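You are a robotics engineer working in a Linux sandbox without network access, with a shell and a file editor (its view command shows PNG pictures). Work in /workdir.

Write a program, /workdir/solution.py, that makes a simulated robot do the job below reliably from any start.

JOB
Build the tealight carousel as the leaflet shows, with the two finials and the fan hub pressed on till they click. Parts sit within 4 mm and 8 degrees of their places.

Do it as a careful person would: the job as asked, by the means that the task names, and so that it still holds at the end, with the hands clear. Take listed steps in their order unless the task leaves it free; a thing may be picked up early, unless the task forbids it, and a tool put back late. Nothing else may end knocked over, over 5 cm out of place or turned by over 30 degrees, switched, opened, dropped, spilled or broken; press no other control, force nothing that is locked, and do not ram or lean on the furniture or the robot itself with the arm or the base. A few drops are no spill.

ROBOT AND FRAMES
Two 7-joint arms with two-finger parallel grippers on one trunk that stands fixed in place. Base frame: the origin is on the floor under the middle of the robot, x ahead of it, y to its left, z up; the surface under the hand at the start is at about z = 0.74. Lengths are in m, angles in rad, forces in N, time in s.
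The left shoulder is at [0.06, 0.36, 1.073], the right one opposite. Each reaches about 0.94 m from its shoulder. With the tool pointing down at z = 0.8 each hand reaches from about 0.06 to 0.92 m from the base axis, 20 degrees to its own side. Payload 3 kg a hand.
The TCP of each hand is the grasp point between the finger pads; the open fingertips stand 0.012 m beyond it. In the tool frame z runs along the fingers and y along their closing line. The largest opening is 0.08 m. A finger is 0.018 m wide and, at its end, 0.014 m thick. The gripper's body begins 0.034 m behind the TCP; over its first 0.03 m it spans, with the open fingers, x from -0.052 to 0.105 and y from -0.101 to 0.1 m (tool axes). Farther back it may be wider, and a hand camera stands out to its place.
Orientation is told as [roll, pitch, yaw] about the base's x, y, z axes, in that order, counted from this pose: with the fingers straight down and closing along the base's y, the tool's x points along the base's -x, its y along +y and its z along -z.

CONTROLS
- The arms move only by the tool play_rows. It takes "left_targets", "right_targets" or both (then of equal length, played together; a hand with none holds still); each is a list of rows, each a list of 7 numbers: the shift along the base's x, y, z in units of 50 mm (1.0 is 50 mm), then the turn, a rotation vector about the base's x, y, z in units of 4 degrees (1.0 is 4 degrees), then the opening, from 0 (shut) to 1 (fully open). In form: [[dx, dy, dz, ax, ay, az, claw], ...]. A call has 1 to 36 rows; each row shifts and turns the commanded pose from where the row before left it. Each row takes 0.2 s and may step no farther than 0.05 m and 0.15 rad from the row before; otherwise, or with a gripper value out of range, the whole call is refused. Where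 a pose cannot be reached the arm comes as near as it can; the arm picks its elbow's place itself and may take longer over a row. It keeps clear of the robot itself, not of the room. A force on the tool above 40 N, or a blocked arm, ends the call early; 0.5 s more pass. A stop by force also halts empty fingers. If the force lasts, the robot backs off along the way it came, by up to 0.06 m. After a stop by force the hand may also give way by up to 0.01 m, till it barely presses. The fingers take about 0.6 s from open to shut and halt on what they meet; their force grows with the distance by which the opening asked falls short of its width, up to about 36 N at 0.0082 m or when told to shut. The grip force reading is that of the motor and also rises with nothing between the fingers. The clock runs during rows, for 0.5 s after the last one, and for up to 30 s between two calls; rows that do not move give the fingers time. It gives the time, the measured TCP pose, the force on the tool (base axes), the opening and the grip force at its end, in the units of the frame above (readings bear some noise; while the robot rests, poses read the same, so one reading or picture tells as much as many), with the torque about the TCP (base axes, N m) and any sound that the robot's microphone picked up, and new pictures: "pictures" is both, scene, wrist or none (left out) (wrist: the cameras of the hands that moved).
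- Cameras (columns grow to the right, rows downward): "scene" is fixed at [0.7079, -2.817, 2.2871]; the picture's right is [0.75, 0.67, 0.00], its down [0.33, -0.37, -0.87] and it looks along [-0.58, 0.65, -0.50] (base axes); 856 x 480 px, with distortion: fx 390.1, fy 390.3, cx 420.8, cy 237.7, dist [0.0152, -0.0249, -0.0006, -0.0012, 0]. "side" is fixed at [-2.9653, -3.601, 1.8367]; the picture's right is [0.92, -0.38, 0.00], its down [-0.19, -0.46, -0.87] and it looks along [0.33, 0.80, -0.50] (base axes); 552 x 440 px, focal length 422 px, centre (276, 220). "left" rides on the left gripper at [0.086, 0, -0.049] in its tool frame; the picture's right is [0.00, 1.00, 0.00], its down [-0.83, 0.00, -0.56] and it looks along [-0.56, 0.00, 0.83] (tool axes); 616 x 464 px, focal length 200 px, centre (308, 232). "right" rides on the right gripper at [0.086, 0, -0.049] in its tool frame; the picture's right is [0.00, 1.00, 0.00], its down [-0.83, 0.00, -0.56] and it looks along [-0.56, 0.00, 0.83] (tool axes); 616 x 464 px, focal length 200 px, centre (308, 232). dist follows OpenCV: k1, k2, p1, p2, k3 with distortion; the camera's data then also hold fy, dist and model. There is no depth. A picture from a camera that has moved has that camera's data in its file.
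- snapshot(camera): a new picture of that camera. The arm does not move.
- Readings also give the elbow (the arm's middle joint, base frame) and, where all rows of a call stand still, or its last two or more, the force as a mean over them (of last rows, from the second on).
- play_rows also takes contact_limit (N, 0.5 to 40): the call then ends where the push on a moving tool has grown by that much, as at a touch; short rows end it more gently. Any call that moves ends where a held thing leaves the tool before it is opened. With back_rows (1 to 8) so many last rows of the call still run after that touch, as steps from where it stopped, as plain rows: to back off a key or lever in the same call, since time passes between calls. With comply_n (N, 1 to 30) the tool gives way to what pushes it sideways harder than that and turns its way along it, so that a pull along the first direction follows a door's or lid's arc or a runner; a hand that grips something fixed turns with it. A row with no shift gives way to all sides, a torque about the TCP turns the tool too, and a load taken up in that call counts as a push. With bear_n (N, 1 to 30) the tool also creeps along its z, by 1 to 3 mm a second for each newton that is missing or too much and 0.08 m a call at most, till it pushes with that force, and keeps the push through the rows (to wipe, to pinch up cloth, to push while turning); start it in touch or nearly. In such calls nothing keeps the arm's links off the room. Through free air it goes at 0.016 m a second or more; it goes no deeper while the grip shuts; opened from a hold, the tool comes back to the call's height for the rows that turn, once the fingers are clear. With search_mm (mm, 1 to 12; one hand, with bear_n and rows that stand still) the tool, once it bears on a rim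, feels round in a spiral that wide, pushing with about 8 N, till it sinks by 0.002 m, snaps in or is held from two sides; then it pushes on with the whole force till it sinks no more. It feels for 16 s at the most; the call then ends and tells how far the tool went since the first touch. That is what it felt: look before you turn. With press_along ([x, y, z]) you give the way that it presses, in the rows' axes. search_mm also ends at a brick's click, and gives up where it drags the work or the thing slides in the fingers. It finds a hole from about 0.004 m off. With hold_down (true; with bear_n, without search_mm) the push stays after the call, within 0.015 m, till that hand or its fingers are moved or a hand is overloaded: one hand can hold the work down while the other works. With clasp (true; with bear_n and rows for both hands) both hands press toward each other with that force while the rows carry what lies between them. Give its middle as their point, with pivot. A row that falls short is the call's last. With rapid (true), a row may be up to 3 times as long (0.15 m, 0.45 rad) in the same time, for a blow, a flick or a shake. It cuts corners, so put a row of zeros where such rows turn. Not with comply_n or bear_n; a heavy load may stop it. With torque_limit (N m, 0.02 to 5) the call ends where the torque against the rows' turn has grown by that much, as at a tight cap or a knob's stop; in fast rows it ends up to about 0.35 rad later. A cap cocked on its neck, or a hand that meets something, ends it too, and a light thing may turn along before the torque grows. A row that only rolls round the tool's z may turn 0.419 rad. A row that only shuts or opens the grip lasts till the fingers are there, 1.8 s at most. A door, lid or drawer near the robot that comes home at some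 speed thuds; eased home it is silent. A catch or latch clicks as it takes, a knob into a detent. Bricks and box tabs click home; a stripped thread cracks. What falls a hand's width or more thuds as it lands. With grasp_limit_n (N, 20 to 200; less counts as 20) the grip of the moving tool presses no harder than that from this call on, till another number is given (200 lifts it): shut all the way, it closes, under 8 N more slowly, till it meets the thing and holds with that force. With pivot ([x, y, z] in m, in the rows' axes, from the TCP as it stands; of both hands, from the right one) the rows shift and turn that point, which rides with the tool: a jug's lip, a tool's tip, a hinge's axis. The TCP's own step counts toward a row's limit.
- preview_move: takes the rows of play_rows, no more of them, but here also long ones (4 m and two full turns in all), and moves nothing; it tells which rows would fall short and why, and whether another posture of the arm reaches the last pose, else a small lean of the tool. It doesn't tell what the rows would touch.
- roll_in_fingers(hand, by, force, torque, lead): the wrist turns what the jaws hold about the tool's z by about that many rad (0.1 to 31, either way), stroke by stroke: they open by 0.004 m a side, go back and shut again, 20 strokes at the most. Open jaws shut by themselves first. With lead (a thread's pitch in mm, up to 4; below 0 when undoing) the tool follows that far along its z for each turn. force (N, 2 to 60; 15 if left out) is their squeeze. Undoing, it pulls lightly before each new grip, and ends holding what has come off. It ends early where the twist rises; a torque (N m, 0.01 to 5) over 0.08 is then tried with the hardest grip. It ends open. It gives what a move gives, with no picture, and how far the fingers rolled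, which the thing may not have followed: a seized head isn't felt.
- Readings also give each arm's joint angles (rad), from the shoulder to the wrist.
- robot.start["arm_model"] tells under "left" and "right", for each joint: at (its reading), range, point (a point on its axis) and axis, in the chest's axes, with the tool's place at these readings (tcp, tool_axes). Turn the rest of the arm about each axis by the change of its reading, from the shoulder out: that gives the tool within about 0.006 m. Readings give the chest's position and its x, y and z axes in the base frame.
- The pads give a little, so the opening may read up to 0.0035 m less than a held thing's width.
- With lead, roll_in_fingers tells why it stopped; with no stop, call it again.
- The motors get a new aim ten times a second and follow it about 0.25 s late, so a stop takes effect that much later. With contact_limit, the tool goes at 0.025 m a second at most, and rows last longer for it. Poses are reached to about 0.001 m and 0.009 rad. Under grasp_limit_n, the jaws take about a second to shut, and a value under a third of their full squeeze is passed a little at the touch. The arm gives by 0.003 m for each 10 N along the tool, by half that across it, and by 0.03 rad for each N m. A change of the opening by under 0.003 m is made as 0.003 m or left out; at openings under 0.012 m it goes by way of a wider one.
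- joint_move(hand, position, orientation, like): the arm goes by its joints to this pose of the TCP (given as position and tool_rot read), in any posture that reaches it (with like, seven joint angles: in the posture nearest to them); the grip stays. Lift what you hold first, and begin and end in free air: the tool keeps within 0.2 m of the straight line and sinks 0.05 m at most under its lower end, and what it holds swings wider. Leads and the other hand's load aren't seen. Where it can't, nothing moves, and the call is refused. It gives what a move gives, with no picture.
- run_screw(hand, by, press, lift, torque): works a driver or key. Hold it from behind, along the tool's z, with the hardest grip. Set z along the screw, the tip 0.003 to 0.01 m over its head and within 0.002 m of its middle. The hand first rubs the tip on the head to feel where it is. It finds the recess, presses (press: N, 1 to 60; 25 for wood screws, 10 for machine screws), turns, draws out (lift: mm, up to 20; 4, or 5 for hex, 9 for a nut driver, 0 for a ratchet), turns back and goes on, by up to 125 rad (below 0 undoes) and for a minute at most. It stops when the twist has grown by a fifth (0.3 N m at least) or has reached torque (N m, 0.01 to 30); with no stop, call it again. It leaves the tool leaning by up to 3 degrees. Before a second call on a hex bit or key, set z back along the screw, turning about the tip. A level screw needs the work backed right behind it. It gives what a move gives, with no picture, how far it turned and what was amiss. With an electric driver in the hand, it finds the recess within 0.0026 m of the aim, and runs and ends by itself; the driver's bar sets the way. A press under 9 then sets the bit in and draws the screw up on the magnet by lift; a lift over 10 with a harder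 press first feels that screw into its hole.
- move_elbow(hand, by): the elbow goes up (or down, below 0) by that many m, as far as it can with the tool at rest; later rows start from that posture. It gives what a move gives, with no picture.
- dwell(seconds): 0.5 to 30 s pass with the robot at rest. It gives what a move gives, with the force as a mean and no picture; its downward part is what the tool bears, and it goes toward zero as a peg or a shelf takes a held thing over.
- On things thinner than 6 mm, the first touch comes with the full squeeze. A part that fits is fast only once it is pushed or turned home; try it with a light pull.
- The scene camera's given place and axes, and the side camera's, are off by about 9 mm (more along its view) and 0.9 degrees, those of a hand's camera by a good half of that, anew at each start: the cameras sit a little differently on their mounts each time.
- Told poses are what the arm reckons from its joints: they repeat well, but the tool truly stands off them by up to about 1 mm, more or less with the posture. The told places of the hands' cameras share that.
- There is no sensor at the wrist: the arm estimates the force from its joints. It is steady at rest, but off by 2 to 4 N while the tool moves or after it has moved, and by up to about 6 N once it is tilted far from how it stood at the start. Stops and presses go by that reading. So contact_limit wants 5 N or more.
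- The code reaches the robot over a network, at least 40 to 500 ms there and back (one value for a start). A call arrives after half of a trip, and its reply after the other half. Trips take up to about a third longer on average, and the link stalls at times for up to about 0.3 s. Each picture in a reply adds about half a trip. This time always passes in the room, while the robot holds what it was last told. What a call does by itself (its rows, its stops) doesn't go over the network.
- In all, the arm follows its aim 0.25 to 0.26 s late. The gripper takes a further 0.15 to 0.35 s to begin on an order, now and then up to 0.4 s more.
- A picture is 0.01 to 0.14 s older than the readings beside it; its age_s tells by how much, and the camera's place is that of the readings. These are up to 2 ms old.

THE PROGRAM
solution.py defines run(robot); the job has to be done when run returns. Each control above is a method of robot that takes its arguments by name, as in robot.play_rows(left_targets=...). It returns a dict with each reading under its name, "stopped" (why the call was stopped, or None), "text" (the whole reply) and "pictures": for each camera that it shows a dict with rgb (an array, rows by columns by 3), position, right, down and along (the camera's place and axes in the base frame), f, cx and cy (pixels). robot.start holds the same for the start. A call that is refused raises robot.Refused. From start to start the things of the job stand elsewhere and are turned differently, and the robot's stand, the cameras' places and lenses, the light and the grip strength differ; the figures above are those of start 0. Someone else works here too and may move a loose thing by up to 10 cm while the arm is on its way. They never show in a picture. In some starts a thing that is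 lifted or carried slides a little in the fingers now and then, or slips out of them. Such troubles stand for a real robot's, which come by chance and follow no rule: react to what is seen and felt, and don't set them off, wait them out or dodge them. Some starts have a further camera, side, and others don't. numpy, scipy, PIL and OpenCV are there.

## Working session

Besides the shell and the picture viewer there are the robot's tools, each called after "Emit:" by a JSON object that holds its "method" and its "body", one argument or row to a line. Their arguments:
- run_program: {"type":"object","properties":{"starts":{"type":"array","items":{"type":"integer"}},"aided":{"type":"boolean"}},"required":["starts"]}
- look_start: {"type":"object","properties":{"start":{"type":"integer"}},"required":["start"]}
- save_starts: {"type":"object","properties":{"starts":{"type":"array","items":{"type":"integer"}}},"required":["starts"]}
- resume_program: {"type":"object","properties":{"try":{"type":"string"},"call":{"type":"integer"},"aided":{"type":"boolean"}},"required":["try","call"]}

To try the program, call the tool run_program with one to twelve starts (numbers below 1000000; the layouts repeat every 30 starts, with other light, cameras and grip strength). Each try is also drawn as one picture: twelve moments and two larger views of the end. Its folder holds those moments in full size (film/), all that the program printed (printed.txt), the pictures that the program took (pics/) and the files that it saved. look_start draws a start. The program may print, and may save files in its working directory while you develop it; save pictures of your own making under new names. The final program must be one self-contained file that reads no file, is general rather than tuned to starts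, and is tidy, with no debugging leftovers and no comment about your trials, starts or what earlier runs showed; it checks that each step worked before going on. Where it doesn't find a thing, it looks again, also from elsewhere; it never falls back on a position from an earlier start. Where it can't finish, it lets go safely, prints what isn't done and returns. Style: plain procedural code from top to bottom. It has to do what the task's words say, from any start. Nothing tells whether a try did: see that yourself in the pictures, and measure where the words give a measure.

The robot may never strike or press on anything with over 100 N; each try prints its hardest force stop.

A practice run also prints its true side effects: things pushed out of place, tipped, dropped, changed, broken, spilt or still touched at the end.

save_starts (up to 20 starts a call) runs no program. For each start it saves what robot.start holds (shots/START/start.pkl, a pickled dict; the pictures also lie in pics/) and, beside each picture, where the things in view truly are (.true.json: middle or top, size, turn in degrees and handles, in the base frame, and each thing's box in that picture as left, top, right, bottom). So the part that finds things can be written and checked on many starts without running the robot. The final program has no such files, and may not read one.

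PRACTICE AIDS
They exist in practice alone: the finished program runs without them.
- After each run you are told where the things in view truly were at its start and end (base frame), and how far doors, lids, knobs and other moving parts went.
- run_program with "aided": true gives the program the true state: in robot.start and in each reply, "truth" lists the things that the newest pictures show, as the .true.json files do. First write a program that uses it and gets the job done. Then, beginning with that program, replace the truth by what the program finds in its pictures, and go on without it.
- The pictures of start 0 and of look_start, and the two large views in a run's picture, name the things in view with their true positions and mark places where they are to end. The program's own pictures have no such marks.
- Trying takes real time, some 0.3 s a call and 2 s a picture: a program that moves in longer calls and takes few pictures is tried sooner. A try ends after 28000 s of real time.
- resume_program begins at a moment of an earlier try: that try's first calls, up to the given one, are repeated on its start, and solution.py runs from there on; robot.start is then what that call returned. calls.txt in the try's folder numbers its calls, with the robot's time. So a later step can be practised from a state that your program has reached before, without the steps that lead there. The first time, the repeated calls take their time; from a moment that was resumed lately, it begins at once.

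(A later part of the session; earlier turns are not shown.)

Emit:
{"method": "run_program", "body": {
  "starts": [180,181,182,183,184,185,186,187,188,189,190,191]
}}

```text
start 180: the program ran to its end; ended at 1342 s after 706 calls; force stops 0; side effects: none; picture: runs/057_start180/film.png
truly, at the start (base frame, m): carousel base middle [0.631, -0.041, 0.75], turned -84.0 degrees; carousel turntable middle [0.72, -0.365, 0.817], turned -90.0 degrees; green wooden tree middle [0.598, -0.479, 0.768], turned 2.0 degrees; green wooden tree middle [0.603, -0.353, 0.778], turned -90.0 degrees; green wooden tree middle [0.603, -0.406, 0.778], turned -90.0 degrees; turned pillar middle [0.75, -0.207, 0.808], turned -90.0 degrees; turned pillar middle [0.75, -0.263, 0.808], turned -90.0 degrees; cross beam middle [0.645, 0.204, 0.772], turned 1.0 degrees; fan vane middle [0.523, 0.297, 0.775], turned 91.0 degrees; fan vane middle [0.571, 0.298, 0.775], turned 91.0 degrees; fan vane middle [0.619, 0.299, 0.775], turned 91.0 degrees; fan vane middle [0.667, 0.3, 0.775], turned 91.0 degrees; fan vane middle [0.715, 0.301, 0.775], turned 91.0 degrees; fan vane middle [0.763, 0.302, 0.775], turned 91.0 degrees; cream tealight middle [0.521, 0.137, 0.766], turned -14.0 degrees; cream tealight middle [0.583, 0.136, 0.766], turned 160.0 degrees
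truly, at the end (base frame, m): carousel base middle [0.632, -0.041, 0.75], turned -84.0 degrees; carousel turntable middle [0.632, -0.041, 0.819], turned -82.0 degrees; green wooden tree middle [0.601, -0.045, 0.794], turned 116.0 degrees; green wooden tree middle [0.651, -0.066, 0.794], turned -159.0 degrees; green wooden tree middle [0.643, -0.012, 0.794], turned -7.0 degrees; turned pillar middle [0.64, -0.121, 0.81], turned -85.0 degrees; turned pillar middle [0.624, 0.039, 0.81], turned -76.0 degrees; cross beam middle [0.632, -0.041, 0.861], turned -84.0 degrees; fan vane middle [0.57, -0.014, 0.908], turned 156.0 degrees; fan vane middle [0.568, 0.299, 0.774], turned 84.0 degrees; fan vane middle [0.655, 0.156, 0.767], turned 46.0 degrees; fan vane middle [0.615, 0.298, 0.778], turned 101.0 degrees; fan vane middle [0.715, 0.301, 0.775], turned 91.0 degrees; fan vane middle [0.624, 0.026, 0.908], turned 96.0 degrees; cream tealight middle [0.684, 0.012, 0.761], turned -8.0 degrees; cream tealight middle [0.57, 0.0, 0.761], turned 152.0 degrees
enough

start 181: the program ran to its end; ended at 1330 s after 739 calls; force stops 0; side effects: carousel vane0 on the floor; picture: runs/057_start181/film.png
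truly, at the start (base frame, m): carousel base middle [0.694, 0.152, 0.75], turned -89.0 degrees; carousel turntable middle [0.72, -0.165, 0.817], turned -90.0 degrees; green wooden tree middle [0.603, -0.1, 0.778], turned -90.0 degrees; green wooden tree middle [0.603, -0.153, 0.778], turned -90.0 degrees; green wooden tree middle [0.553, -0.267, 0.768], turned -49.0 degrees; turned pillar middle [0.75, -0.007, 0.808], turned -90.0 degrees; turned pillar middle [0.75, -0.063, 0.808], turned -90.0 degrees; cross beam middle [0.638, 0.383, 0.772], turned 0.0 degrees; fan vane middle [0.518, 0.479, 0.775], turned 90.0 degrees; fan vane middle [0.566, 0.479, 0.775], turned 90.0 degrees; fan vane middle [0.614, 0.479, 0.775], turned 90.0 degrees; fan vane middle [0.662, 0.479, 0.775], turned 90.0 degrees; fan vane middle [0.71, 0.479, 0.775], turned 90.0 degrees; fan vane middle [0.758, 0.479, 0.775], turned 90.0 degrees; cream tealight middle [0.495, 0.353, 0.766], turned -175.0 degrees; cream tealight middle [0.607, 0.275, 0.759], turned 0.0 degrees
truly, at the end (base frame, m): carousel base middle [0.696, 0.156, 0.75], turned -91.0 degrees; carousel turntable middle [0.696, 0.156, 0.819], turned -92.0 degrees; green wooden tree middle [0.711, 0.129, 0.794], turned -33.0 degrees; green wooden tree middle [0.665, 0.157, 0.794], turned -2.0 degrees; green wooden tree middle [0.712, 0.182, 0.794], turned -172.0 degrees; turned pillar middle [0.694, 0.076, 0.81], turned -91.0 degrees; turned pillar middle [0.698, 0.235, 0.81], turned -90.0 degrees; cross beam middle [0.696, 0.156, 0.861], turned -91.0 degrees; fan vane middle [0.578, 0.388, 0.01], turned -109.0 degrees; fan vane middle [0.566, 0.479, 0.774], turned 90.0 degrees; fan vane middle [0.589, 0.484, 0.778],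 turned 92.0 degrees; fan vane middle [0.638, 0.191, 0.908], turned 149.0 degrees; fan vane middle [0.696, 0.224, 0.908], turned 89.0 degrees; fan vane middle [0.708, 0.477, 0.772], turned 87.0 degrees; cream tealight middle [0.754, 0.202, 0.761], turned -171.0 degrees; cream tealight middle [0.752, 0.106, 0.761], turned 92.0 degrees
enough

start 182: the program ran to its end; ended at 1153 s after 677 calls; force stops 0; side effects: none; picture: runs/057_start182/film.png
truly, at the start (base frame, m): carousel base middle [0.514, 0.026, 0.75], turned -90.0 degrees; carousel turntable middle [0.57, -0.315, 0.817], turned -90.0 degrees; green wooden tree middle [0.453, -0.25, 0.778], turned -90.0 degrees; green wooden tree middle [0.503, -0.423, 0.768], turned -179.0 degrees; green wooden tree middle [0.42, -0.429, 0.768], turned -170.0 degrees; turned pillar middle [0.6, -0.157, 0.808], turned -90.0 degrees; turned pillar middle [0.6, -0.213, 0.808], turned -90.0 degrees; cross beam middle [0.488, 0.233, 0.772], turned 0.0 degrees; fan vane middle [0.368, 0.329, 0.775], turned 90.0 degrees; fan vane middle [0.416, 0.329, 0.775], turned 90.0 degrees; fan vane middle [0.464, 0.329, 0.775], turned 90.0 degrees; fan vane middle [0.512, 0.329, 0.775], turned 90.0 degrees; fan vane middle [0.56, 0.329, 0.775], turned 90.0 degrees; fan vane middle [0.608, 0.329, 0.775], turned 90.0 degrees; cream tealight middle [0.345, 0.217, 0.766], turned -169.0 degrees; cream tealight middle [0.453, 0.172, 0.766], turned -90.0 degrees
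truly, at the end (base frame, m): carousel base middle [0.515, 0.028, 0.75], turned -93.0 degrees; carousel turntable middle [0.515, 0.028, 0.819], turned -93.0 degrees; green wooden tree middle [0.532, 0.054, 0.794], turned -62.0 degrees; green wooden tree middle [0.529, 0.0, 0.794], turned 131.0 degrees; green wooden tree middle [0.484, 0.03, 0.794], turned -52.0 degrees; turned pillar middle [0.512, -0.052, 0.81], turned -78.0 degrees; turned pillar middle [0.519, 0.108, 0.81], turned -32.0 degrees; cross beam middle [0.516, 0.028, 0.861], turned -93.0 degrees; fan vane middle [0.386, 0.317, 0.773], turned 91.0 degrees; fan vane middle [0.428, 0.333, 0.777], turned 76.0 degrees; fan vane middle [0.459, 0.33, 0.771], turned 90.0 degrees; fan vane middle [0.52, 0.095, 0.908], turned 85.0 degrees; fan vane middle [0.574, 0.337, 0.774], turned 79.0 degrees; cream tealight middle [0.57, -0.022, 0.761], turned -170.0 degrees; cream tealight middle [0.574, 0.072, 0.761], turned -91.0 degrees; cream tealight middle [0.461, 0.077, 0.761], turned -108.0 degrees
enough

start 183: the program ran to its end; ended at 1072 s after 639 calls; force stops 0; side effects: none; picture: runs/057_start183/film.png
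truly, at the start (base frame, m): carousel base middle [0.623, -0.007, 0.75], turned -88.0 degrees; carousel turntable middle [0.681, -0.32, 0.817], turned -91.0 degrees; green wooden tree middle [0.565, -0.253, 0.778], turned -91.0 degrees; green wooden tree middle [0.542, -0.405, 0.768], turned -138.0 degrees; green wooden tree middle [0.618, -0.429, 0.768], turned -25.0 degrees; turned pillar middle [0.714, -0.163, 0.808], turned -91.0 degrees; turned pillar middle [0.713, -0.219, 0.808], turned -91.0 degrees; cross beam middle [0.588, 0.233, 0.772], turned 0.0 degrees; fan vane middle [0.468, 0.329, 0.775], turned 90.0 degrees; fan vane middle [0.516, 0.329, 0.775], turned 90.0 degrees; fan vane middle [0.564, 0.329, 0.775], turned 90.0 degrees; fan vane middle [0.612, 0.329, 0.775], turned 90.0 degrees; fan vane middle [0.66, 0.329, 0.775], turned 90.0 degrees; fan vane middle [0.708, 0.329, 0.775], turned 90.0 degrees; cream tealight middle [0.44, 0.16, 0.766], turned 93.0 degrees; cream tealight middle [0.447, 0.231, 0.766], turned 49.0 degrees
truly, at the end (base frame, m): carousel base middle [0.623, -0.008, 0.75], turned -88.0 degrees; carousel turntable middle [0.623, -0.007, 0.819], turned -88.0 degrees; green wooden tree middle [0.64, -0.034, 0.794], turned 179.0 degrees; green wooden tree middle [0.592, -0.009, 0.794], turned -74.0 degrees; green wooden tree middle [0.637, 0.02, 0.794], turned 19.0 degrees; turned pillar middle [0.626, -0.087, 0.81], turned -75.0 degrees; turned pillar middle [0.621, 0.072, 0.81], turned -90.0 degrees; cross beam middle [0.623, -0.007, 0.861], turned -88.0 degrees; fan vane middle [0.481, 0.315, 0.771], turned 97.0 degrees; fan vane middle [0.516, 0.329, 0.775], turned 90.0 degrees; fan vane middle [0.539, 0.327, 0.778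], turned 85.0 degrees; fan vane middle [0.564, 0.027, 0.908], turned 151.0 degrees; fan vane middle [0.621, 0.061, 0.908], turned 91.0 degrees; fan vane middle [0.669, 0.275, 0.772], turned 117.0 degrees; cream tealight middle [0.568, -0.058, 0.761], turned 80.0 degrees; cream tealight middle [0.679, 0.041, 0.761], turned 36.0 degrees
enough

start 184: the program ran to its end; ended at 1295 s after 717 calls; force stops 0; side effects: none; picture: runs/057_start184/film.png
truly, at the start (base frame, m): carousel base middle [0.648, -0.02, 0.75], turned -87.0 degrees; carousel turntable middle [0.679, -0.366, 0.817], turned -91.0 degrees; green wooden tree middle [0.563, -0.3, 0.778], turned -91.0 degrees; green wooden tree middle [0.562, -0.353, 0.778], turned -91.0 degrees; green wooden tree middle [0.562, -0.406, 0.778], turned -91.0 degrees; turned pillar middle [0.711, -0.208, 0.808], turned -91.0 degrees; turned pillar middle [0.71, -0.264, 0.808], turned -91.0 degrees; cross beam middle [0.588, 0.195, 0.772], turned 1.0 degrees; fan vane middle [0.465, 0.288, 0.775], turned 92.0 degrees; fan vane middle [0.514, 0.289, 0.775], turned 92.0 degrees; fan vane middle [0.561, 0.29, 0.775], turned 92.0 degrees; fan vane middle [0.609, 0.291, 0.775], turned 91.0 degrees; fan vane middle [0.657, 0.293, 0.775], turned 91.0 degrees; fan vane middle [0.705, 0.294, 0.775], turned 91.0 degrees; cream tealight middle [0.42, 0.147, 0.759], turned 90.0 degrees; cream tealight middle [0.555, 0.133, 0.766], turned -89.0 degrees
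truly, at the end (base frame, m): carousel base middle [0.648, -0.017, 0.75], turned -91.0 degrees; carousel turntable middle [0.648, -0.017, 0.819], turned -86.0 degrees; green wooden tree middle [0.665, -0.043, 0.794], turned -164.0 degrees; green wooden tree middle [0.661, 0.01, 0.794], turned 2.0 degrees; green wooden tree middle [0.617, -0.02, 0.794], turned 63.0 degrees; turned pillar middle [0.647, -0.097, 0.81], turned -81.0 degrees; turned pillar middle [0.649, 0.063, 0.81], turned -94.0 degrees; cross beam middle [0.648, -0.018, 0.861], turned -91.0 degrees; fan vane middle [0.55, 0.197, 0.777], turned 91.0 degrees; fan vane middle [0.645, 0.05, 0.908], turned 92.0 degrees; fan vane middle [0.652, 0.147, 0.761], turned 79.0 degrees; fan vane middle [0.588, 0.015, 0.908], turned 152.0 degrees; cream tealight middle [0.706, 0.03, 0.761], turned 75.0 degrees; cream tealight middle [0.593, 0.031, 0.761], turned -88.0 degrees; cream tealight middle [0.59, -0.064, 0.761], turned -121.0 degrees; cream tealight middle [0.705, -0.066, 0.761], turned -166.0 degrees
enough

start 185: the program ran to its end; ended at 1288 s after 749 calls; force stops 0; side effects: none; picture: runs/057_start185/film.png
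truly, at the start (base frame, m): carousel base middle [0.527, 0.151, 0.75], turned -85.0 degrees; carousel turntable middle [0.579, -0.17, 0.817], turned -91.0 degrees; green wooden tree middle [0.464, -0.103, 0.778], turned -91.0 degrees; green wooden tree middle [0.548, -0.275, 0.768], turned -88.0 degrees; green wooden tree middle [0.461, -0.209, 0.778], turned -91.0 degrees; turned pillar middle [0.612, -0.013, 0.808], turned -91.0 degrees; turned pillar middle [0.611, -0.069, 0.808], turned -91.0 degrees; cross beam middle [0.488, 0.383, 0.772], turned 0.0 degrees; fan vane middle [0.368, 0.479, 0.775], turned 90.0 degrees; fan vane middle [0.416, 0.479, 0.775], turned 90.0 degrees; fan vane middle [0.464, 0.479, 0.775], turned 90.0 degrees; fan vane middle [0.512, 0.479, 0.775], turned 90.0 degrees; fan vane middle [0.56, 0.479, 0.775], turned 90.0 degrees; fan vane middle [0.608, 0.479, 0.775], turned 90.0 degrees; cream tealight middle [0.32, 0.326, 0.759], turned -88.0 degrees; cream tealight middle [0.453, 0.322, 0.766], turned -90.0 degrees
truly, at the end (base frame, m): carousel base middle [0.523, 0.154, 0.75], turned -89.0 degrees; carousel turntable middle [0.522, 0.154, 0.819], turned -91.0 degrees; green wooden tree middle [0.538, 0.181, 0.794], turned 45.0 degrees; green wooden tree middle [0.538, 0.127, 0.794], turned 180.0 degrees; green wooden tree middle [0.492, 0.154, 0.794], turned -23.0 degrees; turned pillar middle [0.521, 0.234, 0.81], turned -75.0 degrees; turned pillar middle [0.524, 0.074, 0.81], turned -76.0 degrees; cross beam middle [0.523, 0.154, 0.861], turned -89.0 degrees; fan vane middle [0.463, 0.186, 0.908], turned 152.0 degrees; fan vane middle [0.429, 0.454, 0.771], turned -5.0 degrees; fan vane middle [0.52, 0.221, 0.908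], turned 92.0 degrees; fan vane middle [0.481, 0.48, 0.775], turned 107.0 degrees; fan vane middle [0.562, 0.488, 0.773], turned 85.0 degrees; fan vane middle [0.604, 0.422, 0.772], turned 78.0 degrees; cream tealight middle [0.578, 0.202, 0.761], turned -90.0 degrees; cream tealight middle [0.466, 0.2, 0.761], turned -119.0 degrees
enough

start 186: the program ran to its end; ended at 1382 s after 671 calls; force stops 0; side effects: none; picture: runs/057_start186/film.png
truly, at the start (base frame, m): carousel base middle [0.519, 0.015, 0.75], turned -91.0 degrees; carousel turntable middle [0.57, -0.315, 0.817], turned -90.0 degrees; green wooden tree middle [0.453, -0.25, 0.778], turned -90.0 degrees; green wooden tree middle [0.453, -0.303, 0.778], turned -90.0 degrees; green wooden tree middle [0.508, -0.424, 0.768], turned 147.0 degrees; turned pillar middle [0.6, -0.157, 0.808], turned -90.0 degrees; turned pillar middle [0.6, -0.213, 0.808], turned -90.0 degrees; cross beam middle [0.493, 0.246, 0.772], turned -1.0 degrees; fan vane middle [0.375, 0.344, 0.775], turned 89.0 degrees; fan vane middle [0.423, 0.343, 0.775], turned 89.0 degrees; fan vane middle [0.471, 0.342, 0.775], turned 89.0 degrees; fan vane middle [0.519, 0.342, 0.775], turned 89.0 degrees; fan vane middle [0.567, 0.341, 0.775], turned 89.0 degrees; fan vane middle [0.615, 0.34, 0.775], turned 89.0 degrees; cream tealight middle [0.367, 0.181, 0.766], turned 24.0 degrees; cream tealight middle [0.45, 0.139, 0.759], turned 0.0 degrees
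truly, at the end (base frame, m): carousel base middle [0.521, 0.015, 0.75], turned -93.0 degrees; carousel turntable middle [0.521, 0.016, 0.819], turned -94.0 degrees; green wooden tree middle [0.534, -0.012, 0.794], turned 176.0 degrees; green wooden tree middle [0.538, 0.041, 0.794], turned -63.0 degrees; green wooden tree middle [0.49, 0.018, 0.794], turned -96.0 degrees; turned pillar middle [0.525, 0.095, 0.81], turned -49.0 degrees; turned pillar middle [0.517, -0.064, 0.81], turned -79.0 degrees; cross beam middle [0.521, 0.015, 0.861], turned -93.0 degrees; fan vane middle [0.465, 0.054, 0.908], turned 146.0 degrees; fan vane middle [0.433, 0.33, 0.771], turned 85.0 degrees; fan vane middle [0.509, 0.261, 0.778], turned 84.0 degrees; fan vane middle [0.519, 0.341, 0.775], turned 89.0 degrees; fan vane middle [0.566, 0.342, 0.773], turned 89.0 degrees; fan vane middle [0.526, 0.083, 0.908], turned 86.0 degrees; cream tealight middle [0.467, 0.065, 0.761], turned 23.0 degrees; cream tealight middle [0.575, -0.035, 0.761], turned -5.0 degrees
enough

start 187: the program ran to its end; ended at 1127 s after 650 calls; force stops 0; side effects: none; picture: runs/057_start187/film.png
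truly, at the start (base frame, m): carousel base middle [0.537, 0.119, 0.75], turned -93.0 degrees; carousel turntable middle [0.62, -0.215, 0.817], turned -90.0 degrees; green wooden tree middle [0.503, -0.15, 0.778], turned -90.0 degrees; green wooden tree middle [0.503, -0.203, 0.778], turned -90.0 degrees; green wooden tree middle [0.438, -0.307, 0.768], turned 45.0 degrees; turned pillar middle [0.65, -0.057, 0.808], turned -90.0 degrees; turned pillar middle [0.65, -0.113, 0.808], turned -90.0 degrees; cross beam middle [0.547, 0.362, 0.772], turned 6.0 degrees; fan vane middle [0.418, 0.445, 0.775], turned 96.0 degrees; fan vane middle [0.466, 0.45, 0.775], turned 96.0 degrees; fan vane middle [0.513, 0.455, 0.775], turned 96.0 degrees; fan vane middle [0.561, 0.46, 0.775], turned 96.0 degrees; fan vane middle [0.609, 0.465, 0.775], turned 96.0 degrees; fan vane middle [0.657, 0.469, 0.775], turned 96.0 degrees; cream tealight middle [0.457, 0.272, 0.766], turned 113.0 degrees; cream tealight middle [0.518, 0.298, 0.766], turned -84.0 degrees
truly, at the end (base frame, m): carousel base middle [0.538, 0.119, 0.75], turned -93.0 degrees; carousel turntable middle [0.537, 0.119, 0.819], turned -94.0 degrees; green wooden tree middle [0.555, 0.144, 0.794], turned 102.0 degrees; green wooden tree middle [0.551, 0.091, 0.794], turned 55.0 degrees; green wooden tree middle [0.507, 0.121, 0.794], turned 115.0 degrees; turned pillar middle [0.533, 0.039, 0.81], turned -78.0 degrees; turned pillar middle [0.543, 0.199, 0.81], turned -47.0 degrees; cross beam middle [0.538, 0.119, 0.861], turned -93.0 degrees; fan vane middle [0.446, 0.379, 0.772], turned 75.0 degrees; fan vane middle [0.48, 0.155, 0.908], turned 148.0 degrees; fan vane middle [0.513, 0.455, 0.775], turned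 96.0 degrees; fan vane middle [0.538, 0.453, 0.777], turned 84.0 degrees; fan vane middle [0.54, 0.186, 0.908], turned 88.0 degrees; fan vane middle [0.569, 0.38, 0.767], turned 2.0 degrees; cream tealight middle [0.478, 0.074, 0.761], turned 94.0 degrees; cream tealight middle [0.598, 0.163, 0.761], turned -88.0 degrees
enough

start 188: the program ran to its end; ended at 1175 s after 644 calls; force stops 0; side effects: none; picture: runs/057_start188/film.png
truly, at the start (base frame, m): carousel base middle [0.652, 0.105, 0.75], turned -89.0 degrees; carousel turntable middle [0.67, -0.215, 0.817], turned -90.0 degrees; green wooden tree middle [0.506, -0.302, 0.768], turned -93.0 degrees; green wooden tree middle [0.553, -0.203, 0.778], turned -90.0 degrees; green wooden tree middle [0.55, -0.326, 0.768], turned -147.0 degrees; turned pillar middle [0.7, -0.057, 0.808], turned -90.0 degrees; turned pillar middle [0.7, -0.113, 0.808], turned -90.0 degrees; cross beam middle [0.591, 0.349, 0.772], turned 1.0 degrees; fan vane middle [0.469, 0.442, 0.775], turned 91.0 degrees; fan vane middle [0.518, 0.443, 0.775], turned 91.0 degrees; fan vane middle [0.566, 0.444, 0.775], turned 91.0 degrees; fan vane middle [0.614, 0.445, 0.775], turned 91.0 degrees; fan vane middle [0.662, 0.446, 0.775], turned 91.0 degrees; fan vane middle [0.709, 0.447, 0.775], turned 91.0 degrees; cream tealight middle [0.461, 0.276, 0.766], turned 36.0 degrees; cream tealight middle [0.558, 0.287, 0.766], turned -89.0 degrees
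truly, at the end (base frame, m): carousel base middle [0.653, 0.106, 0.75], turned -92.0 degrees; carousel turntable middle [0.653, 0.106, 0.819], turned -95.0 degrees; green wooden tree middle [0.666, 0.078, 0.794], turned 141.0 degrees; green wooden tree middle [0.671, 0.132, 0.794], turned 118.0 degrees; green wooden tree middle [0.622, 0.109, 0.794], turned -46.0 degrees; turned pillar middle [0.655, 0.186, 0.81], turned -76.0 degrees; turned pillar middle [0.65, 0.026, 0.81], turned -77.0 degrees; cross beam middle [0.653, 0.106, 0.861], turned -92.0 degrees; fan vane middle [0.656, 0.174, 0.908], turned 88.0 degrees; fan vane middle [0.517, 0.443, 0.775], turned 91.0 degrees; fan vane middle [0.54, 0.439, 0.777], turned 80.0 degrees; fan vane middle [0.615, 0.443, 0.772], turned 85.0 degrees; fan vane middle [0.656, 0.447, 0.772], turned 89.0 degrees; fan vane middle [0.67, 0.34, 0.768], turned 56.0 degrees; cream tealight middle [0.711, 0.151, 0.761], turned 35.0 degrees; cream tealight middle [0.707, 0.057, 0.761], turned -75.0 degrees
enough

start 189: the program ran to its end; ended at 1135 s after 626 calls; force stops 0; side effects: none; picture: runs/057_start189/film.png
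truly, at the start (base frame, m): carousel base middle [0.529, 0.051, 0.75], turned -94.0 degrees; carousel turntable middle [0.62, -0.265, 0.817], turned -90.0 degrees; green wooden tree middle [0.503, -0.2, 0.778], turned -90.0 degrees; green wooden tree middle [0.476, -0.354, 0.768], turned 41.0 degrees; green wooden tree middle [0.503, -0.306, 0.778], turned -90.0 degrees; turned pillar middle [0.65, -0.107, 0.808], turned -90.0 degrees; turned pillar middle [0.65, -0.163, 0.808], turned -90.0 degrees; cross beam middle [0.538, 0.283, 0.772], turned 0.0 degrees; fan vane middle [0.418, 0.379, 0.775], turned 90.0 degrees; fan vane middle [0.466, 0.379, 0.775], turned 90.0 degrees; fan vane middle [0.514, 0.379, 0.775], turned 90.0 degrees; fan vane middle [0.562, 0.379, 0.775], turned 90.0 degrees; fan vane middle [0.61, 0.379, 0.775], turned 90.0 degrees; fan vane middle [0.658, 0.379, 0.775], turned 90.0 degrees; cream tealight middle [0.44, 0.208, 0.766], turned 104.0 degrees; cream tealight middle [0.515, 0.186, 0.759], turned -7.0 degrees
truly, at the end (base frame, m): carousel base middle [0.53, 0.051, 0.75], turned -96.0 degrees; carousel turntable middle [0.53, 0.051, 0.819], turned -96.0 degrees; green wooden tree middle [0.543, 0.022, 0.794], turned 174.0 degrees; green wooden tree middle [0.499, 0.054, 0.794], turned -83.0 degrees; green wooden tree middle [0.548, 0.076, 0.794], turned -50.0 degrees; turned pillar middle [0.522, -0.029, 0.81], turned -80.0 degrees; turned pillar middle [0.538, 0.131, 0.81], turned -35.0 degrees; cross beam middle [0.53, 0.051, 0.861], turned -96.0 degrees; fan vane middle [0.418, 0.379, 0.775], turned 90.0 degrees; fan vane middle [0.45, 0.363, 0.779], turned 65.0 degrees; fan vane middle [0.498, 0.392, 0.772], turned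 91.0 degrees; fan vane middle [0.566, 0.299, 0.772], turned 77.0 degrees; fan vane middle [0.61, 0.379, 0.775], turned 90.0 degrees; fan vane middle [0.647, 0.321, 0.772], turned 96.0 degrees; cream tealight middle [0.469, 0.009, 0.761], turned 85.0 degrees; cream tealight middle [0.591, 0.092, 0.761], turned -32.0 degrees
enough

start 190: the program ran to its end; ended at 1090 s after 680 calls; force stops 0; side effects: none; picture: runs/057_start190/film.png
truly, at the start (base frame, m): carousel base middle [0.428, 0.109, 0.75], turned -81.0 degrees; carousel turntable middle [0.52, -0.215, 0.817], turned -90.0 degrees; green wooden tree middle [0.339, -0.319, 0.768], turned 128.0 degrees; green wooden tree middle [0.403, -0.203, 0.778], turned -90.0 degrees; green wooden tree middle [0.403, -0.256, 0.778], turned -90.0 degrees; turned pillar middle [0.55, -0.057, 0.808], turned -90.0 degrees; turned pillar middle [0.55, -0.113, 0.808], turned -90.0 degrees; cross beam middle [0.437, 0.335, 0.772], turned 0.0 degrees; fan vane middle [0.316, 0.43, 0.775], turned 90.0 degrees; fan vane middle [0.364, 0.43, 0.775], turned 90.0 degrees; fan vane middle [0.412, 0.431, 0.775], turned 90.0 degrees; fan vane middle [0.46, 0.431, 0.775], turned 90.0 degrees; fan vane middle [0.508, 0.431, 0.775], turned 90.0 degrees; fan vane middle [0.556, 0.431, 0.775], turned 90.0 degrees; cream tealight middle [0.269, 0.342, 0.759], turned 93.0 degrees; cream tealight middle [0.402, 0.274, 0.766], turned -90.0 degrees
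truly, at the end (base frame, m): carousel base middle [0.428, 0.109, 0.75], turned -81.0 degrees; carousel turntable middle [0.428, 0.11, 0.819], turned -81.0 degrees; green wooden tree middle [0.398, 0.105, 0.794], turned -118.0 degrees; green wooden tree middle [0.448, 0.085, 0.794], turned -8.0 degrees; green wooden tree middle [0.44, 0.138, 0.794], turned -51.0 degrees; turned pillar middle [0.416, 0.188, 0.81], turned -66.0 degrees; turned pillar middle [0.441, 0.03, 0.81], turned -82.0 degrees; cross beam middle [0.429, 0.11, 0.861], turned -81.0 degrees; fan vane middle [0.273, 0.426, 0.759], turned 60.0 degrees; fan vane middle [0.358, 0.437, 0.777], turned 86.0 degrees; fan vane middle [0.429, 0.455, 0.764], turned 78.0 degrees; fan vane middle [0.465, 0.431, 0.771], turned 77.0 degrees; fan vane middle [0.419, 0.177, 0.908], turned 97.0 degrees; fan vane middle [0.366, 0.136, 0.908], turned 157.0 degrees; cream tealight middle [0.365, 0.148, 0.761], turned 22.0 degrees; cream tealight middle [0.38, 0.053, 0.761], turned -126.0 degrees
enough

start 191: the program ran to its end; ended at 1134 s after 438 calls; force stops 0; side effects: none; picture: runs/057_start191/film.png
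truly, at the start (base frame, m): carousel base middle [0.666, 0.086, 0.75], turned -90.0 degrees; carousel turntable middle [0.73, -0.229, 0.817], turned -91.0 degrees; green wooden tree middle [0.614, -0.163, 0.778], turned -91.0 degrees; green wooden tree middle [0.613, -0.216, 0.778], turned -91.0 degrees; green wooden tree middle [0.613, -0.269, 0.778], turned -91.0 degrees; turned pillar middle [0.762, -0.072, 0.808], turned -91.0 degrees; turned pillar middle [0.762, -0.128, 0.808], turned -91.0 degrees; cross beam middle [0.647, 0.342, 0.772], turned 3.0 degrees; fan vane middle [0.522, 0.431, 0.775], turned 93.0 degrees; fan vane middle [0.57, 0.434, 0.775], turned 93.0 degrees; fan vane middle [0.618, 0.436, 0.775], turned 93.0 degrees; fan vane middle [0.665, 0.439, 0.775], turned 93.0 degrees; fan vane middle [0.713, 0.442, 0.775], turned 93.0 degrees; fan vane middle [0.761, 0.444, 0.775], turned 93.0 degrees; cream tealight middle [0.504, 0.234, 0.758], turned 103.0 degrees; cream tealight middle [0.626, 0.259, 0.766], turned -71.0 degrees
truly, at the end (base frame, m): carousel base middle [0.668, 0.087, 0.75], turned -93.0 degrees; carousel turntable middle [0.667, 0.085, 0.819], turned -103.0 degrees; green wooden tree middle [0.637, 0.093, 0.794], turned -15.0 degrees; green wooden tree middle [0.677, 0.056, 0.793], turned 174.0 degrees; green wooden tree middle [0.663, -0.023, 0.751], turned 103.0 degrees; turned pillar middle [0.762, -0.072, 0.808], turned -91.0 degrees; turned pillar middle [0.762, -0.128, 0.808], turned -91.0 degrees; cross beam middle [0.647, 0.342, 0.772], turned 3.0 degrees; fan vane middle [0.522, 0.431, 0.775], turned 93.0 degrees; fan vane middle [0.57, 0.434, 0.775], turned 93.0 degrees; fan vane middle [0.618, 0.437,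 0.775], turned 93.0 degrees; fan vane middle [0.665, 0.439, 0.775], turned 93.0 degrees; fan vane middle [0.713, 0.442, 0.775], turned 93.0 degrees; fan vane middle [0.761, 0.444, 0.775], turned 93.0 degrees; cream tealight middle [0.727, 0.132, 0.761], turned 117.0 degrees; cream tealight middle [0.614, 0.137, 0.761], turned -73.0 degrees
Not done: tree, pillar, beam, finial, hub, vane
```

```bash
cd /workdir; cat ns.sh; grep -n "SAY\|CHECKPOINT\|held thing left" runs/057_start191/notes.txt | cut -c1-230
```

```text
#!/bin/bash
# ns.sh RUN [n]: notes in short
echo == $1; grep -v "^  #\|^   s\|^  cand\|inf$\|^searched\|^over\|^  preview" runs/$1/notes.txt | sed 's/, / /g; s/\(\.[0-9][0-9][0-9]\)[0-9]*/\1/g' | cut -c1-130 | head -${2:-24}
74:CHECKPOINT 67 tealight real 156
111:CHECKPOINT 94 tealight real 184
148:CHECKPOINT 121 tealight real 208
183:CHECKPOINT 148 tealight real 248
203:SAY setback tealight at call 167 shunt
215:CHECKPOINT 179 tealight real 281
252:CHECKPOINT 207 turntable real 320
291:CHECKPOINT 236 tree real 350
313:  #257 p r 14  t=509.7 [0.634, 0.0898, 0.9021] [0.3, 15.0, 147.7] F [-1.8, -0.6, -1.5] w 0.0 21.4 stopped in row 4 (right hand): the held thing left the tool; the commanded pose is now the measured one {'stopped in row 4 (righ
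316:SAY setback tree at call 259 
339:CHECKPOINT 273 tree real 418
388:CHECKPOINT 303 tree real 494
437:CHECKPOINT 331 tree real 569
524:CHECKPOINT 358 tree real 704
578:SAY drag tree at call 370 [-0.045, 0.0, 0.0]
613:CHECKPOINT 385 tree real 886
664:SAY drag tree at call 394 [-0.045, 0.0, 0.0]
698:CHECKPOINT 409 tree real 1002
770:CHECKPOINT 422 tree real 1080
```

```bash
cd /workdir && sed -n 310,390p runs/057_start191/notes.txt | sed 's/, / /g; s/\(\.[0-9][0-9][0-9]\)[0-9]*/\1/g' | cut -c1-190; cat nv.py | head -20; cat rs.py | head
```

```text
locate turntable 2 0.91 [0.5 -0.3 1.0 -0.2 0.4 -0.8] [0.668 0.087 0.760] tilt 0.5
   shown 437 0.91
   shown 206 0.94
  #257 p r 14  t=509.7 [0.634 0.089 0.902] [0.3 15.0 147.7] F [-1.8 -0.6 -1.5] w 0.0 21.4 stopped in row 4 (right hand): the held thing left the tool; the commanded pose is now the measured 
  #258 p r 2  t=511.4 [0.633 0.089 0.902] [0.3 15.0 147.7] F [-2.1 0.4 -1.2] w 0.034 0.0    
  #259 p r 6  t=513.5 [0.634 0.09 0.937] [0.2 15.0 147.7] F [-1.8 -1.7 -2.6] w 0.034 0.1    
SAY setback tree at call 259 
  #261 p r 30  t=520.9 [0.329 -0.551 1.049] [-0.1 -0.1 0.1] F [-1.2 -0.6 -0.7] w 0.034 0.1    
  #263 p l 36  t=529.7 [0.657 0.079 0.915] [0.2 -0.2 155.0] F [-1.4 -0.6 2.7] w 0.08 0.0    
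  #264 p l 2  t=530.9 [0.657 0.079 0.915] [0.2 -0.2 154.9] F [-1.4 -0.7 2.6] w 0.08 0.0    PIC63
  #266 p l 16  t=535.6 [0.646 0.111 0.925] [-0.1 0.2 -115.2] F [-0.6 -1.4 0.6] w 0.08 0.1    
  #267 p l 2  t=536.8 [0.646 0.111 0.925] [-0.1 0.2 -115.3] F [-0.7 -1.4 0.6] w 0.08 0.0    PIC64
  #269 p l 16  t=541.5 [0.615 0.099 0.915] [-0.1 -0.3 -25.4] F [-0.6 -1.5 2.1] w 0.08 0.0    
  #270 p l 2  t=542.8 [0.615 0.099 0.915] [-0.1 -0.3 -25.4] F [-0.4 -1.5 2.0] w 0.08 0.2    PIC65
  #272 p l 16  t=547.6 [0.625 0.066 0.914] [0.1 0.1 64.9] F [0.5 0.5 1.1] w 0.08 0.1    
  #273 p l 2  t=548.9 [0.625 0.066 0.915] [0.1 0.1 64.9] F [0.4 0.4 1.3] w 0.08 0.0    PIC66
   shown 657 0.92
  cand tree False [-1.557 -22.616 33.066] 0 score 0.45 good 0.32 low 17.6 True
  cand tree False [-2.453 -22.670 33.649] 0 score 0.44 good 0.27 low 18.2 True
  cand tree False [5.239 -25.993 18.436] 0 score 0.40 good 0.28 low 3.0 False
  cand tree False [-1.636 -22.758 34.147] 0 score 0.42 good 0.31 low 18.7 True
  cand tree True [3.335 -26.790 21.944] 134 score 0.49 good 0.47 low 28.3 False
  cand tree True [5.969 -28.509 22.630] 131 score 0.48 good 0.36 low 29.9 False
  cand tree True [3.957 -27.018 22.808] 105 score 0.45 good 0.59 low 34.3 True
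  cand tree True [-4.428 -24.238 32.505] 148 score 0.39 good 0.25 low 36.0 True
  cand tree True [3.351 -26.655 23.255] 104 score 0.45 good 0.59 low 34.8 True
  cand tree True [6.055 -28.320 21.677] 120 score 0.41 good 0.42 low 32.1 True
  cand tree True [-3.335 -23.725 32.562] 12 score 0.36 good 0.36 low 17.3 True
searched [0.636 0.089 0.908] 4 {'hub': 1 'finial': 2 'tree': 3 'turntable': 1 'pillar': 2 'beam': 1 'vane': 6 'tealight': 4}
CHECKPOINT 273 tree real 418
choose tree roll 0 inf
choose tree roll 0 inf
choose tree roll 0 5.44 left [0.539 -0.255 0.775 -178.235 59.299 0.0] [0.671 0.167 0.782 -77.428 -27.0 0.0] tilt 18
choose tree roll 0 inf
choose tree roll 0 5.82 right [0.596 -0.078 0.775 101.765 59.299 -0.0] [0.665 0.009 0.782 57.572 -27.0 0.0] tilt 18
choose tree roll 0 inf
choose tree roll 0 6.0 right [0.702 -0.258 0.775 -98.235 59.299 0.0] [0.665 0.009 0.782 57.572 -27.0 0.0] tilt 18
choose tree roll 0 inf
choose tree roll 0 3.43 right [0.615 -0.16 0.78 60.0 15.0 -0.0] [0.635 0.091 0.797 146.899 14.77 0.45] tilt 0
  #275 p l 27  t=585.6 [0.330 0.549 1.049] [0.1 0.2 -0.1] F [0.0 -0.2 2.1] w 0.08 0.0    
  #276 m l 0 {'hand': 'left' 'by': 0.2} t=587.8 [0.33 0.549 1.050] [0.0 0.3 -0.1] F [0.7 0.0 1.5] w 0.08 0.0  {'left hand out of reach approached as far as the arm can': 'row 1'} [-0.08 0.33
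  #280 p r 31  t=596.0 [0.639 -0.078 0.840] [0.1 14.8 59.8] F [-1.3 1.2 -0.4] w 0.034 0.0    
  #281 p r 2  t=597.3 [0.639 -0.078 0.840] [0.2 14.8 59.8] F [-1.9 1.0 -0.8] w 0.034 0.0    PIC67
  #283 p r 7  t=600.1 [0.614 -0.160 0.839] [0.1 14.9 59.9] F [-1.1 0.7 -2.9] w 0.034 0.1    
  #284 p r 2  t=601.3 [0.614 -0.160 0.839] [0.1 15.0 59.9] F [-1.1 0.7 -3.0] w 0.034 0.0    PIC68
locate tree 2 0.94 [-0.2 -0.5 1.0 0.0 0.0 0.0] [0.613 -0.162 0.758] tilt 0.0
   shown 100 0.94
   shown 48 0.98
  #286 p r 6  t=603.9 [0.615 -0.160 0.811] [0.1 15.0 59.9] F [0.3 2.1 -0.2] w 0.034 0.1    
  #287 p r 7 {'contact_limit': 7} t=606.2 [0.614 -0.160 0.780] [0.1 15.0 59.9] F [-1.9 -1.3 -2.6] w 0.034 0.1    
  #288 p r 2  t=607.8 [0.614 -0.160 0.780] [-0.1 15.3 60.2] F [-3.6 0.5 -3.9] w 0.022 31.3    
  #289 p r 5  t=609.6 [0.614 -0.160 0.796] [-0.1 15.3 60.2] F [-2.0 -1.7 -3.3] w 0.022 31.0    
  #291 p r 22  t=615.4 [0.574 0.083 0.829] [0.3 14.7 146.7] F [-2.8 -2.2 0.0] w 0.022 31.1    
  #292 p r 2  t=616.7 [0.574 0.083 0.829] [0.3 14.7 146.7] F [-2.8 -1.6 -0.1] w 0.022 31.1    PIC69
  #294 p r 14  t=621.0 [0.635 0.091 0.835] [0.4 14.8 147.0] F [-2.1 -1.6 -0.1] w 0.022 30.6    
  #295 p r 2  t=622.3 [0.635 0.090 0.835] [0.5 14.8 147.0] F [-2.0 -1.6 -0.6] w 0.022 30.9    PIC70
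inspect tree 0.66 [0.3 -0.3 -0.3 -0.5 0.4 -0.1]
   spin 0.7 -3.0
locate turntable 2 0.85 [-0.1 -0.0 -0.1 1.6 -0.9 -0.3] [0.668 0.087 0.760] tilt 1.4
   shown 392 0.84
   shown 181 0.8
  #297 p r 8  t=625.5 [0.634 0.090 0.811] [-1.8 14.2 146.0] F [-2.3 -1.6 -1.2] w 0.022 30.7    
  #298 p r 2  t=626.8 [0.634 0.089 0.811] [-1.7 14.1 146.0] F [-2.2 -1.6 -1.2] w 0.022 31.4    PIC71
inspect tree 0.64 [-0.3 -0.1 -0.3 0.2 -1.1 0.1]
   spin 0.76 -3.0
locate turntable 3 0.89 [0.3 -0.1 0.2 -0.4 0.1 0.4] [0.668 0.087 0.760] tilt 1.0
   shown 554 0.9
   shown 165 0.96
  #299 p r 2  t=628.4 [0.634 0.089 0.807] [-1.1 15.6 146.6] F [-1.2 -2.2 -0.1] w 0.022 31.2    
over [0.1 -0.1 11.2 -0.3 0.0 0.0]
  #300 p r 18 {'bear_n': 10 'press_along': [0 0 -1]} t=632.9 [0.634 0.091 0.794] [-1.3 15.6 146.7] F [-5.8 -1.5 9.7] w 0.022 31.0    
inserted tree [-0.500 1.385 -2.190]
  #301 p r 2  t=635.0 [0.634 0.091 0.793] [-1.3 15.6 146.7] F [-2.2 -0.5 -0.7] w 0.034 0.0    
  #302 p r 6  t=637.1 [0.635 0.089 0.823] [-1.4 15.6 146.7] F [-1.4 -0.8 0.5] w 0.034 0.0    
  #303 p r 2  t=638.4 [0.635 0.089 0.823] [-1.3 15.6 146.7] F [-1.4 -0.8 0.5] w 0.034 0.0    PIC72
   shown 64 0.31
locate tree 1 0.63 [-1.1 1.3 0.1 -0.9 0.3 0.0] [0.636 0.090 0.775] tilt 0.0
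   shown 66 0.64
CHECKPOINT 303 tree real 494
choose tree roll 0 inf
choose tree roll 0 inf
#!/usr/bin/env python3
# nv.py RUN from to : notes between calls, compact
import sys,re
run,a,b=sys.argv[1],int(sys.argv[2]),int(sys.argv[3]); n=0
for l in open(f'/workdir/runs/{run}/notes.txt'):
    m=re.match(r'  #(\d+)',l)
    if m: n=int(m.group(1))
    if a<=n<=b and not re.match(r'(left|right|chest|the )',l):
        l=re.sub(r'stopped in row (\d+) \(\w+ hand\): the force on the tool changed.*',r'STOP\1',l.rstrip())
        print(l.replace(', ',' ').replace("'",'')[:200])
#!/usr/bin/env python3
# rs.py RUN call : the search views nearest to a call, with all known things outlined
from rv import *
run,call=sys.argv[1],int(sys.argv[2]); st,rs=load(run); sc=float(sys.argv[3]) if len(sys.argv)>3 else 1.2
sh=min((s for s in st['shots'] if s['tag'] in('search','survey') and s['views']),key=lambda s:abs(s['call']-call))
views,_=setup(sh,rs); ims=[]
for v in views:
    im=np.clip(v['rgb'][...,::-1]*(170/255/v['white'].mean()),0,255).astype('u1'); im=cv2.resize(im,None,fx=sc,fy=sc,interpolation=cv2.INTER_CUBIC)
    for t in STATE['things']:
        if t['kind'] in KIT and np.abs(project(v,middle_of(t))-v['centre']).max()<330:
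```

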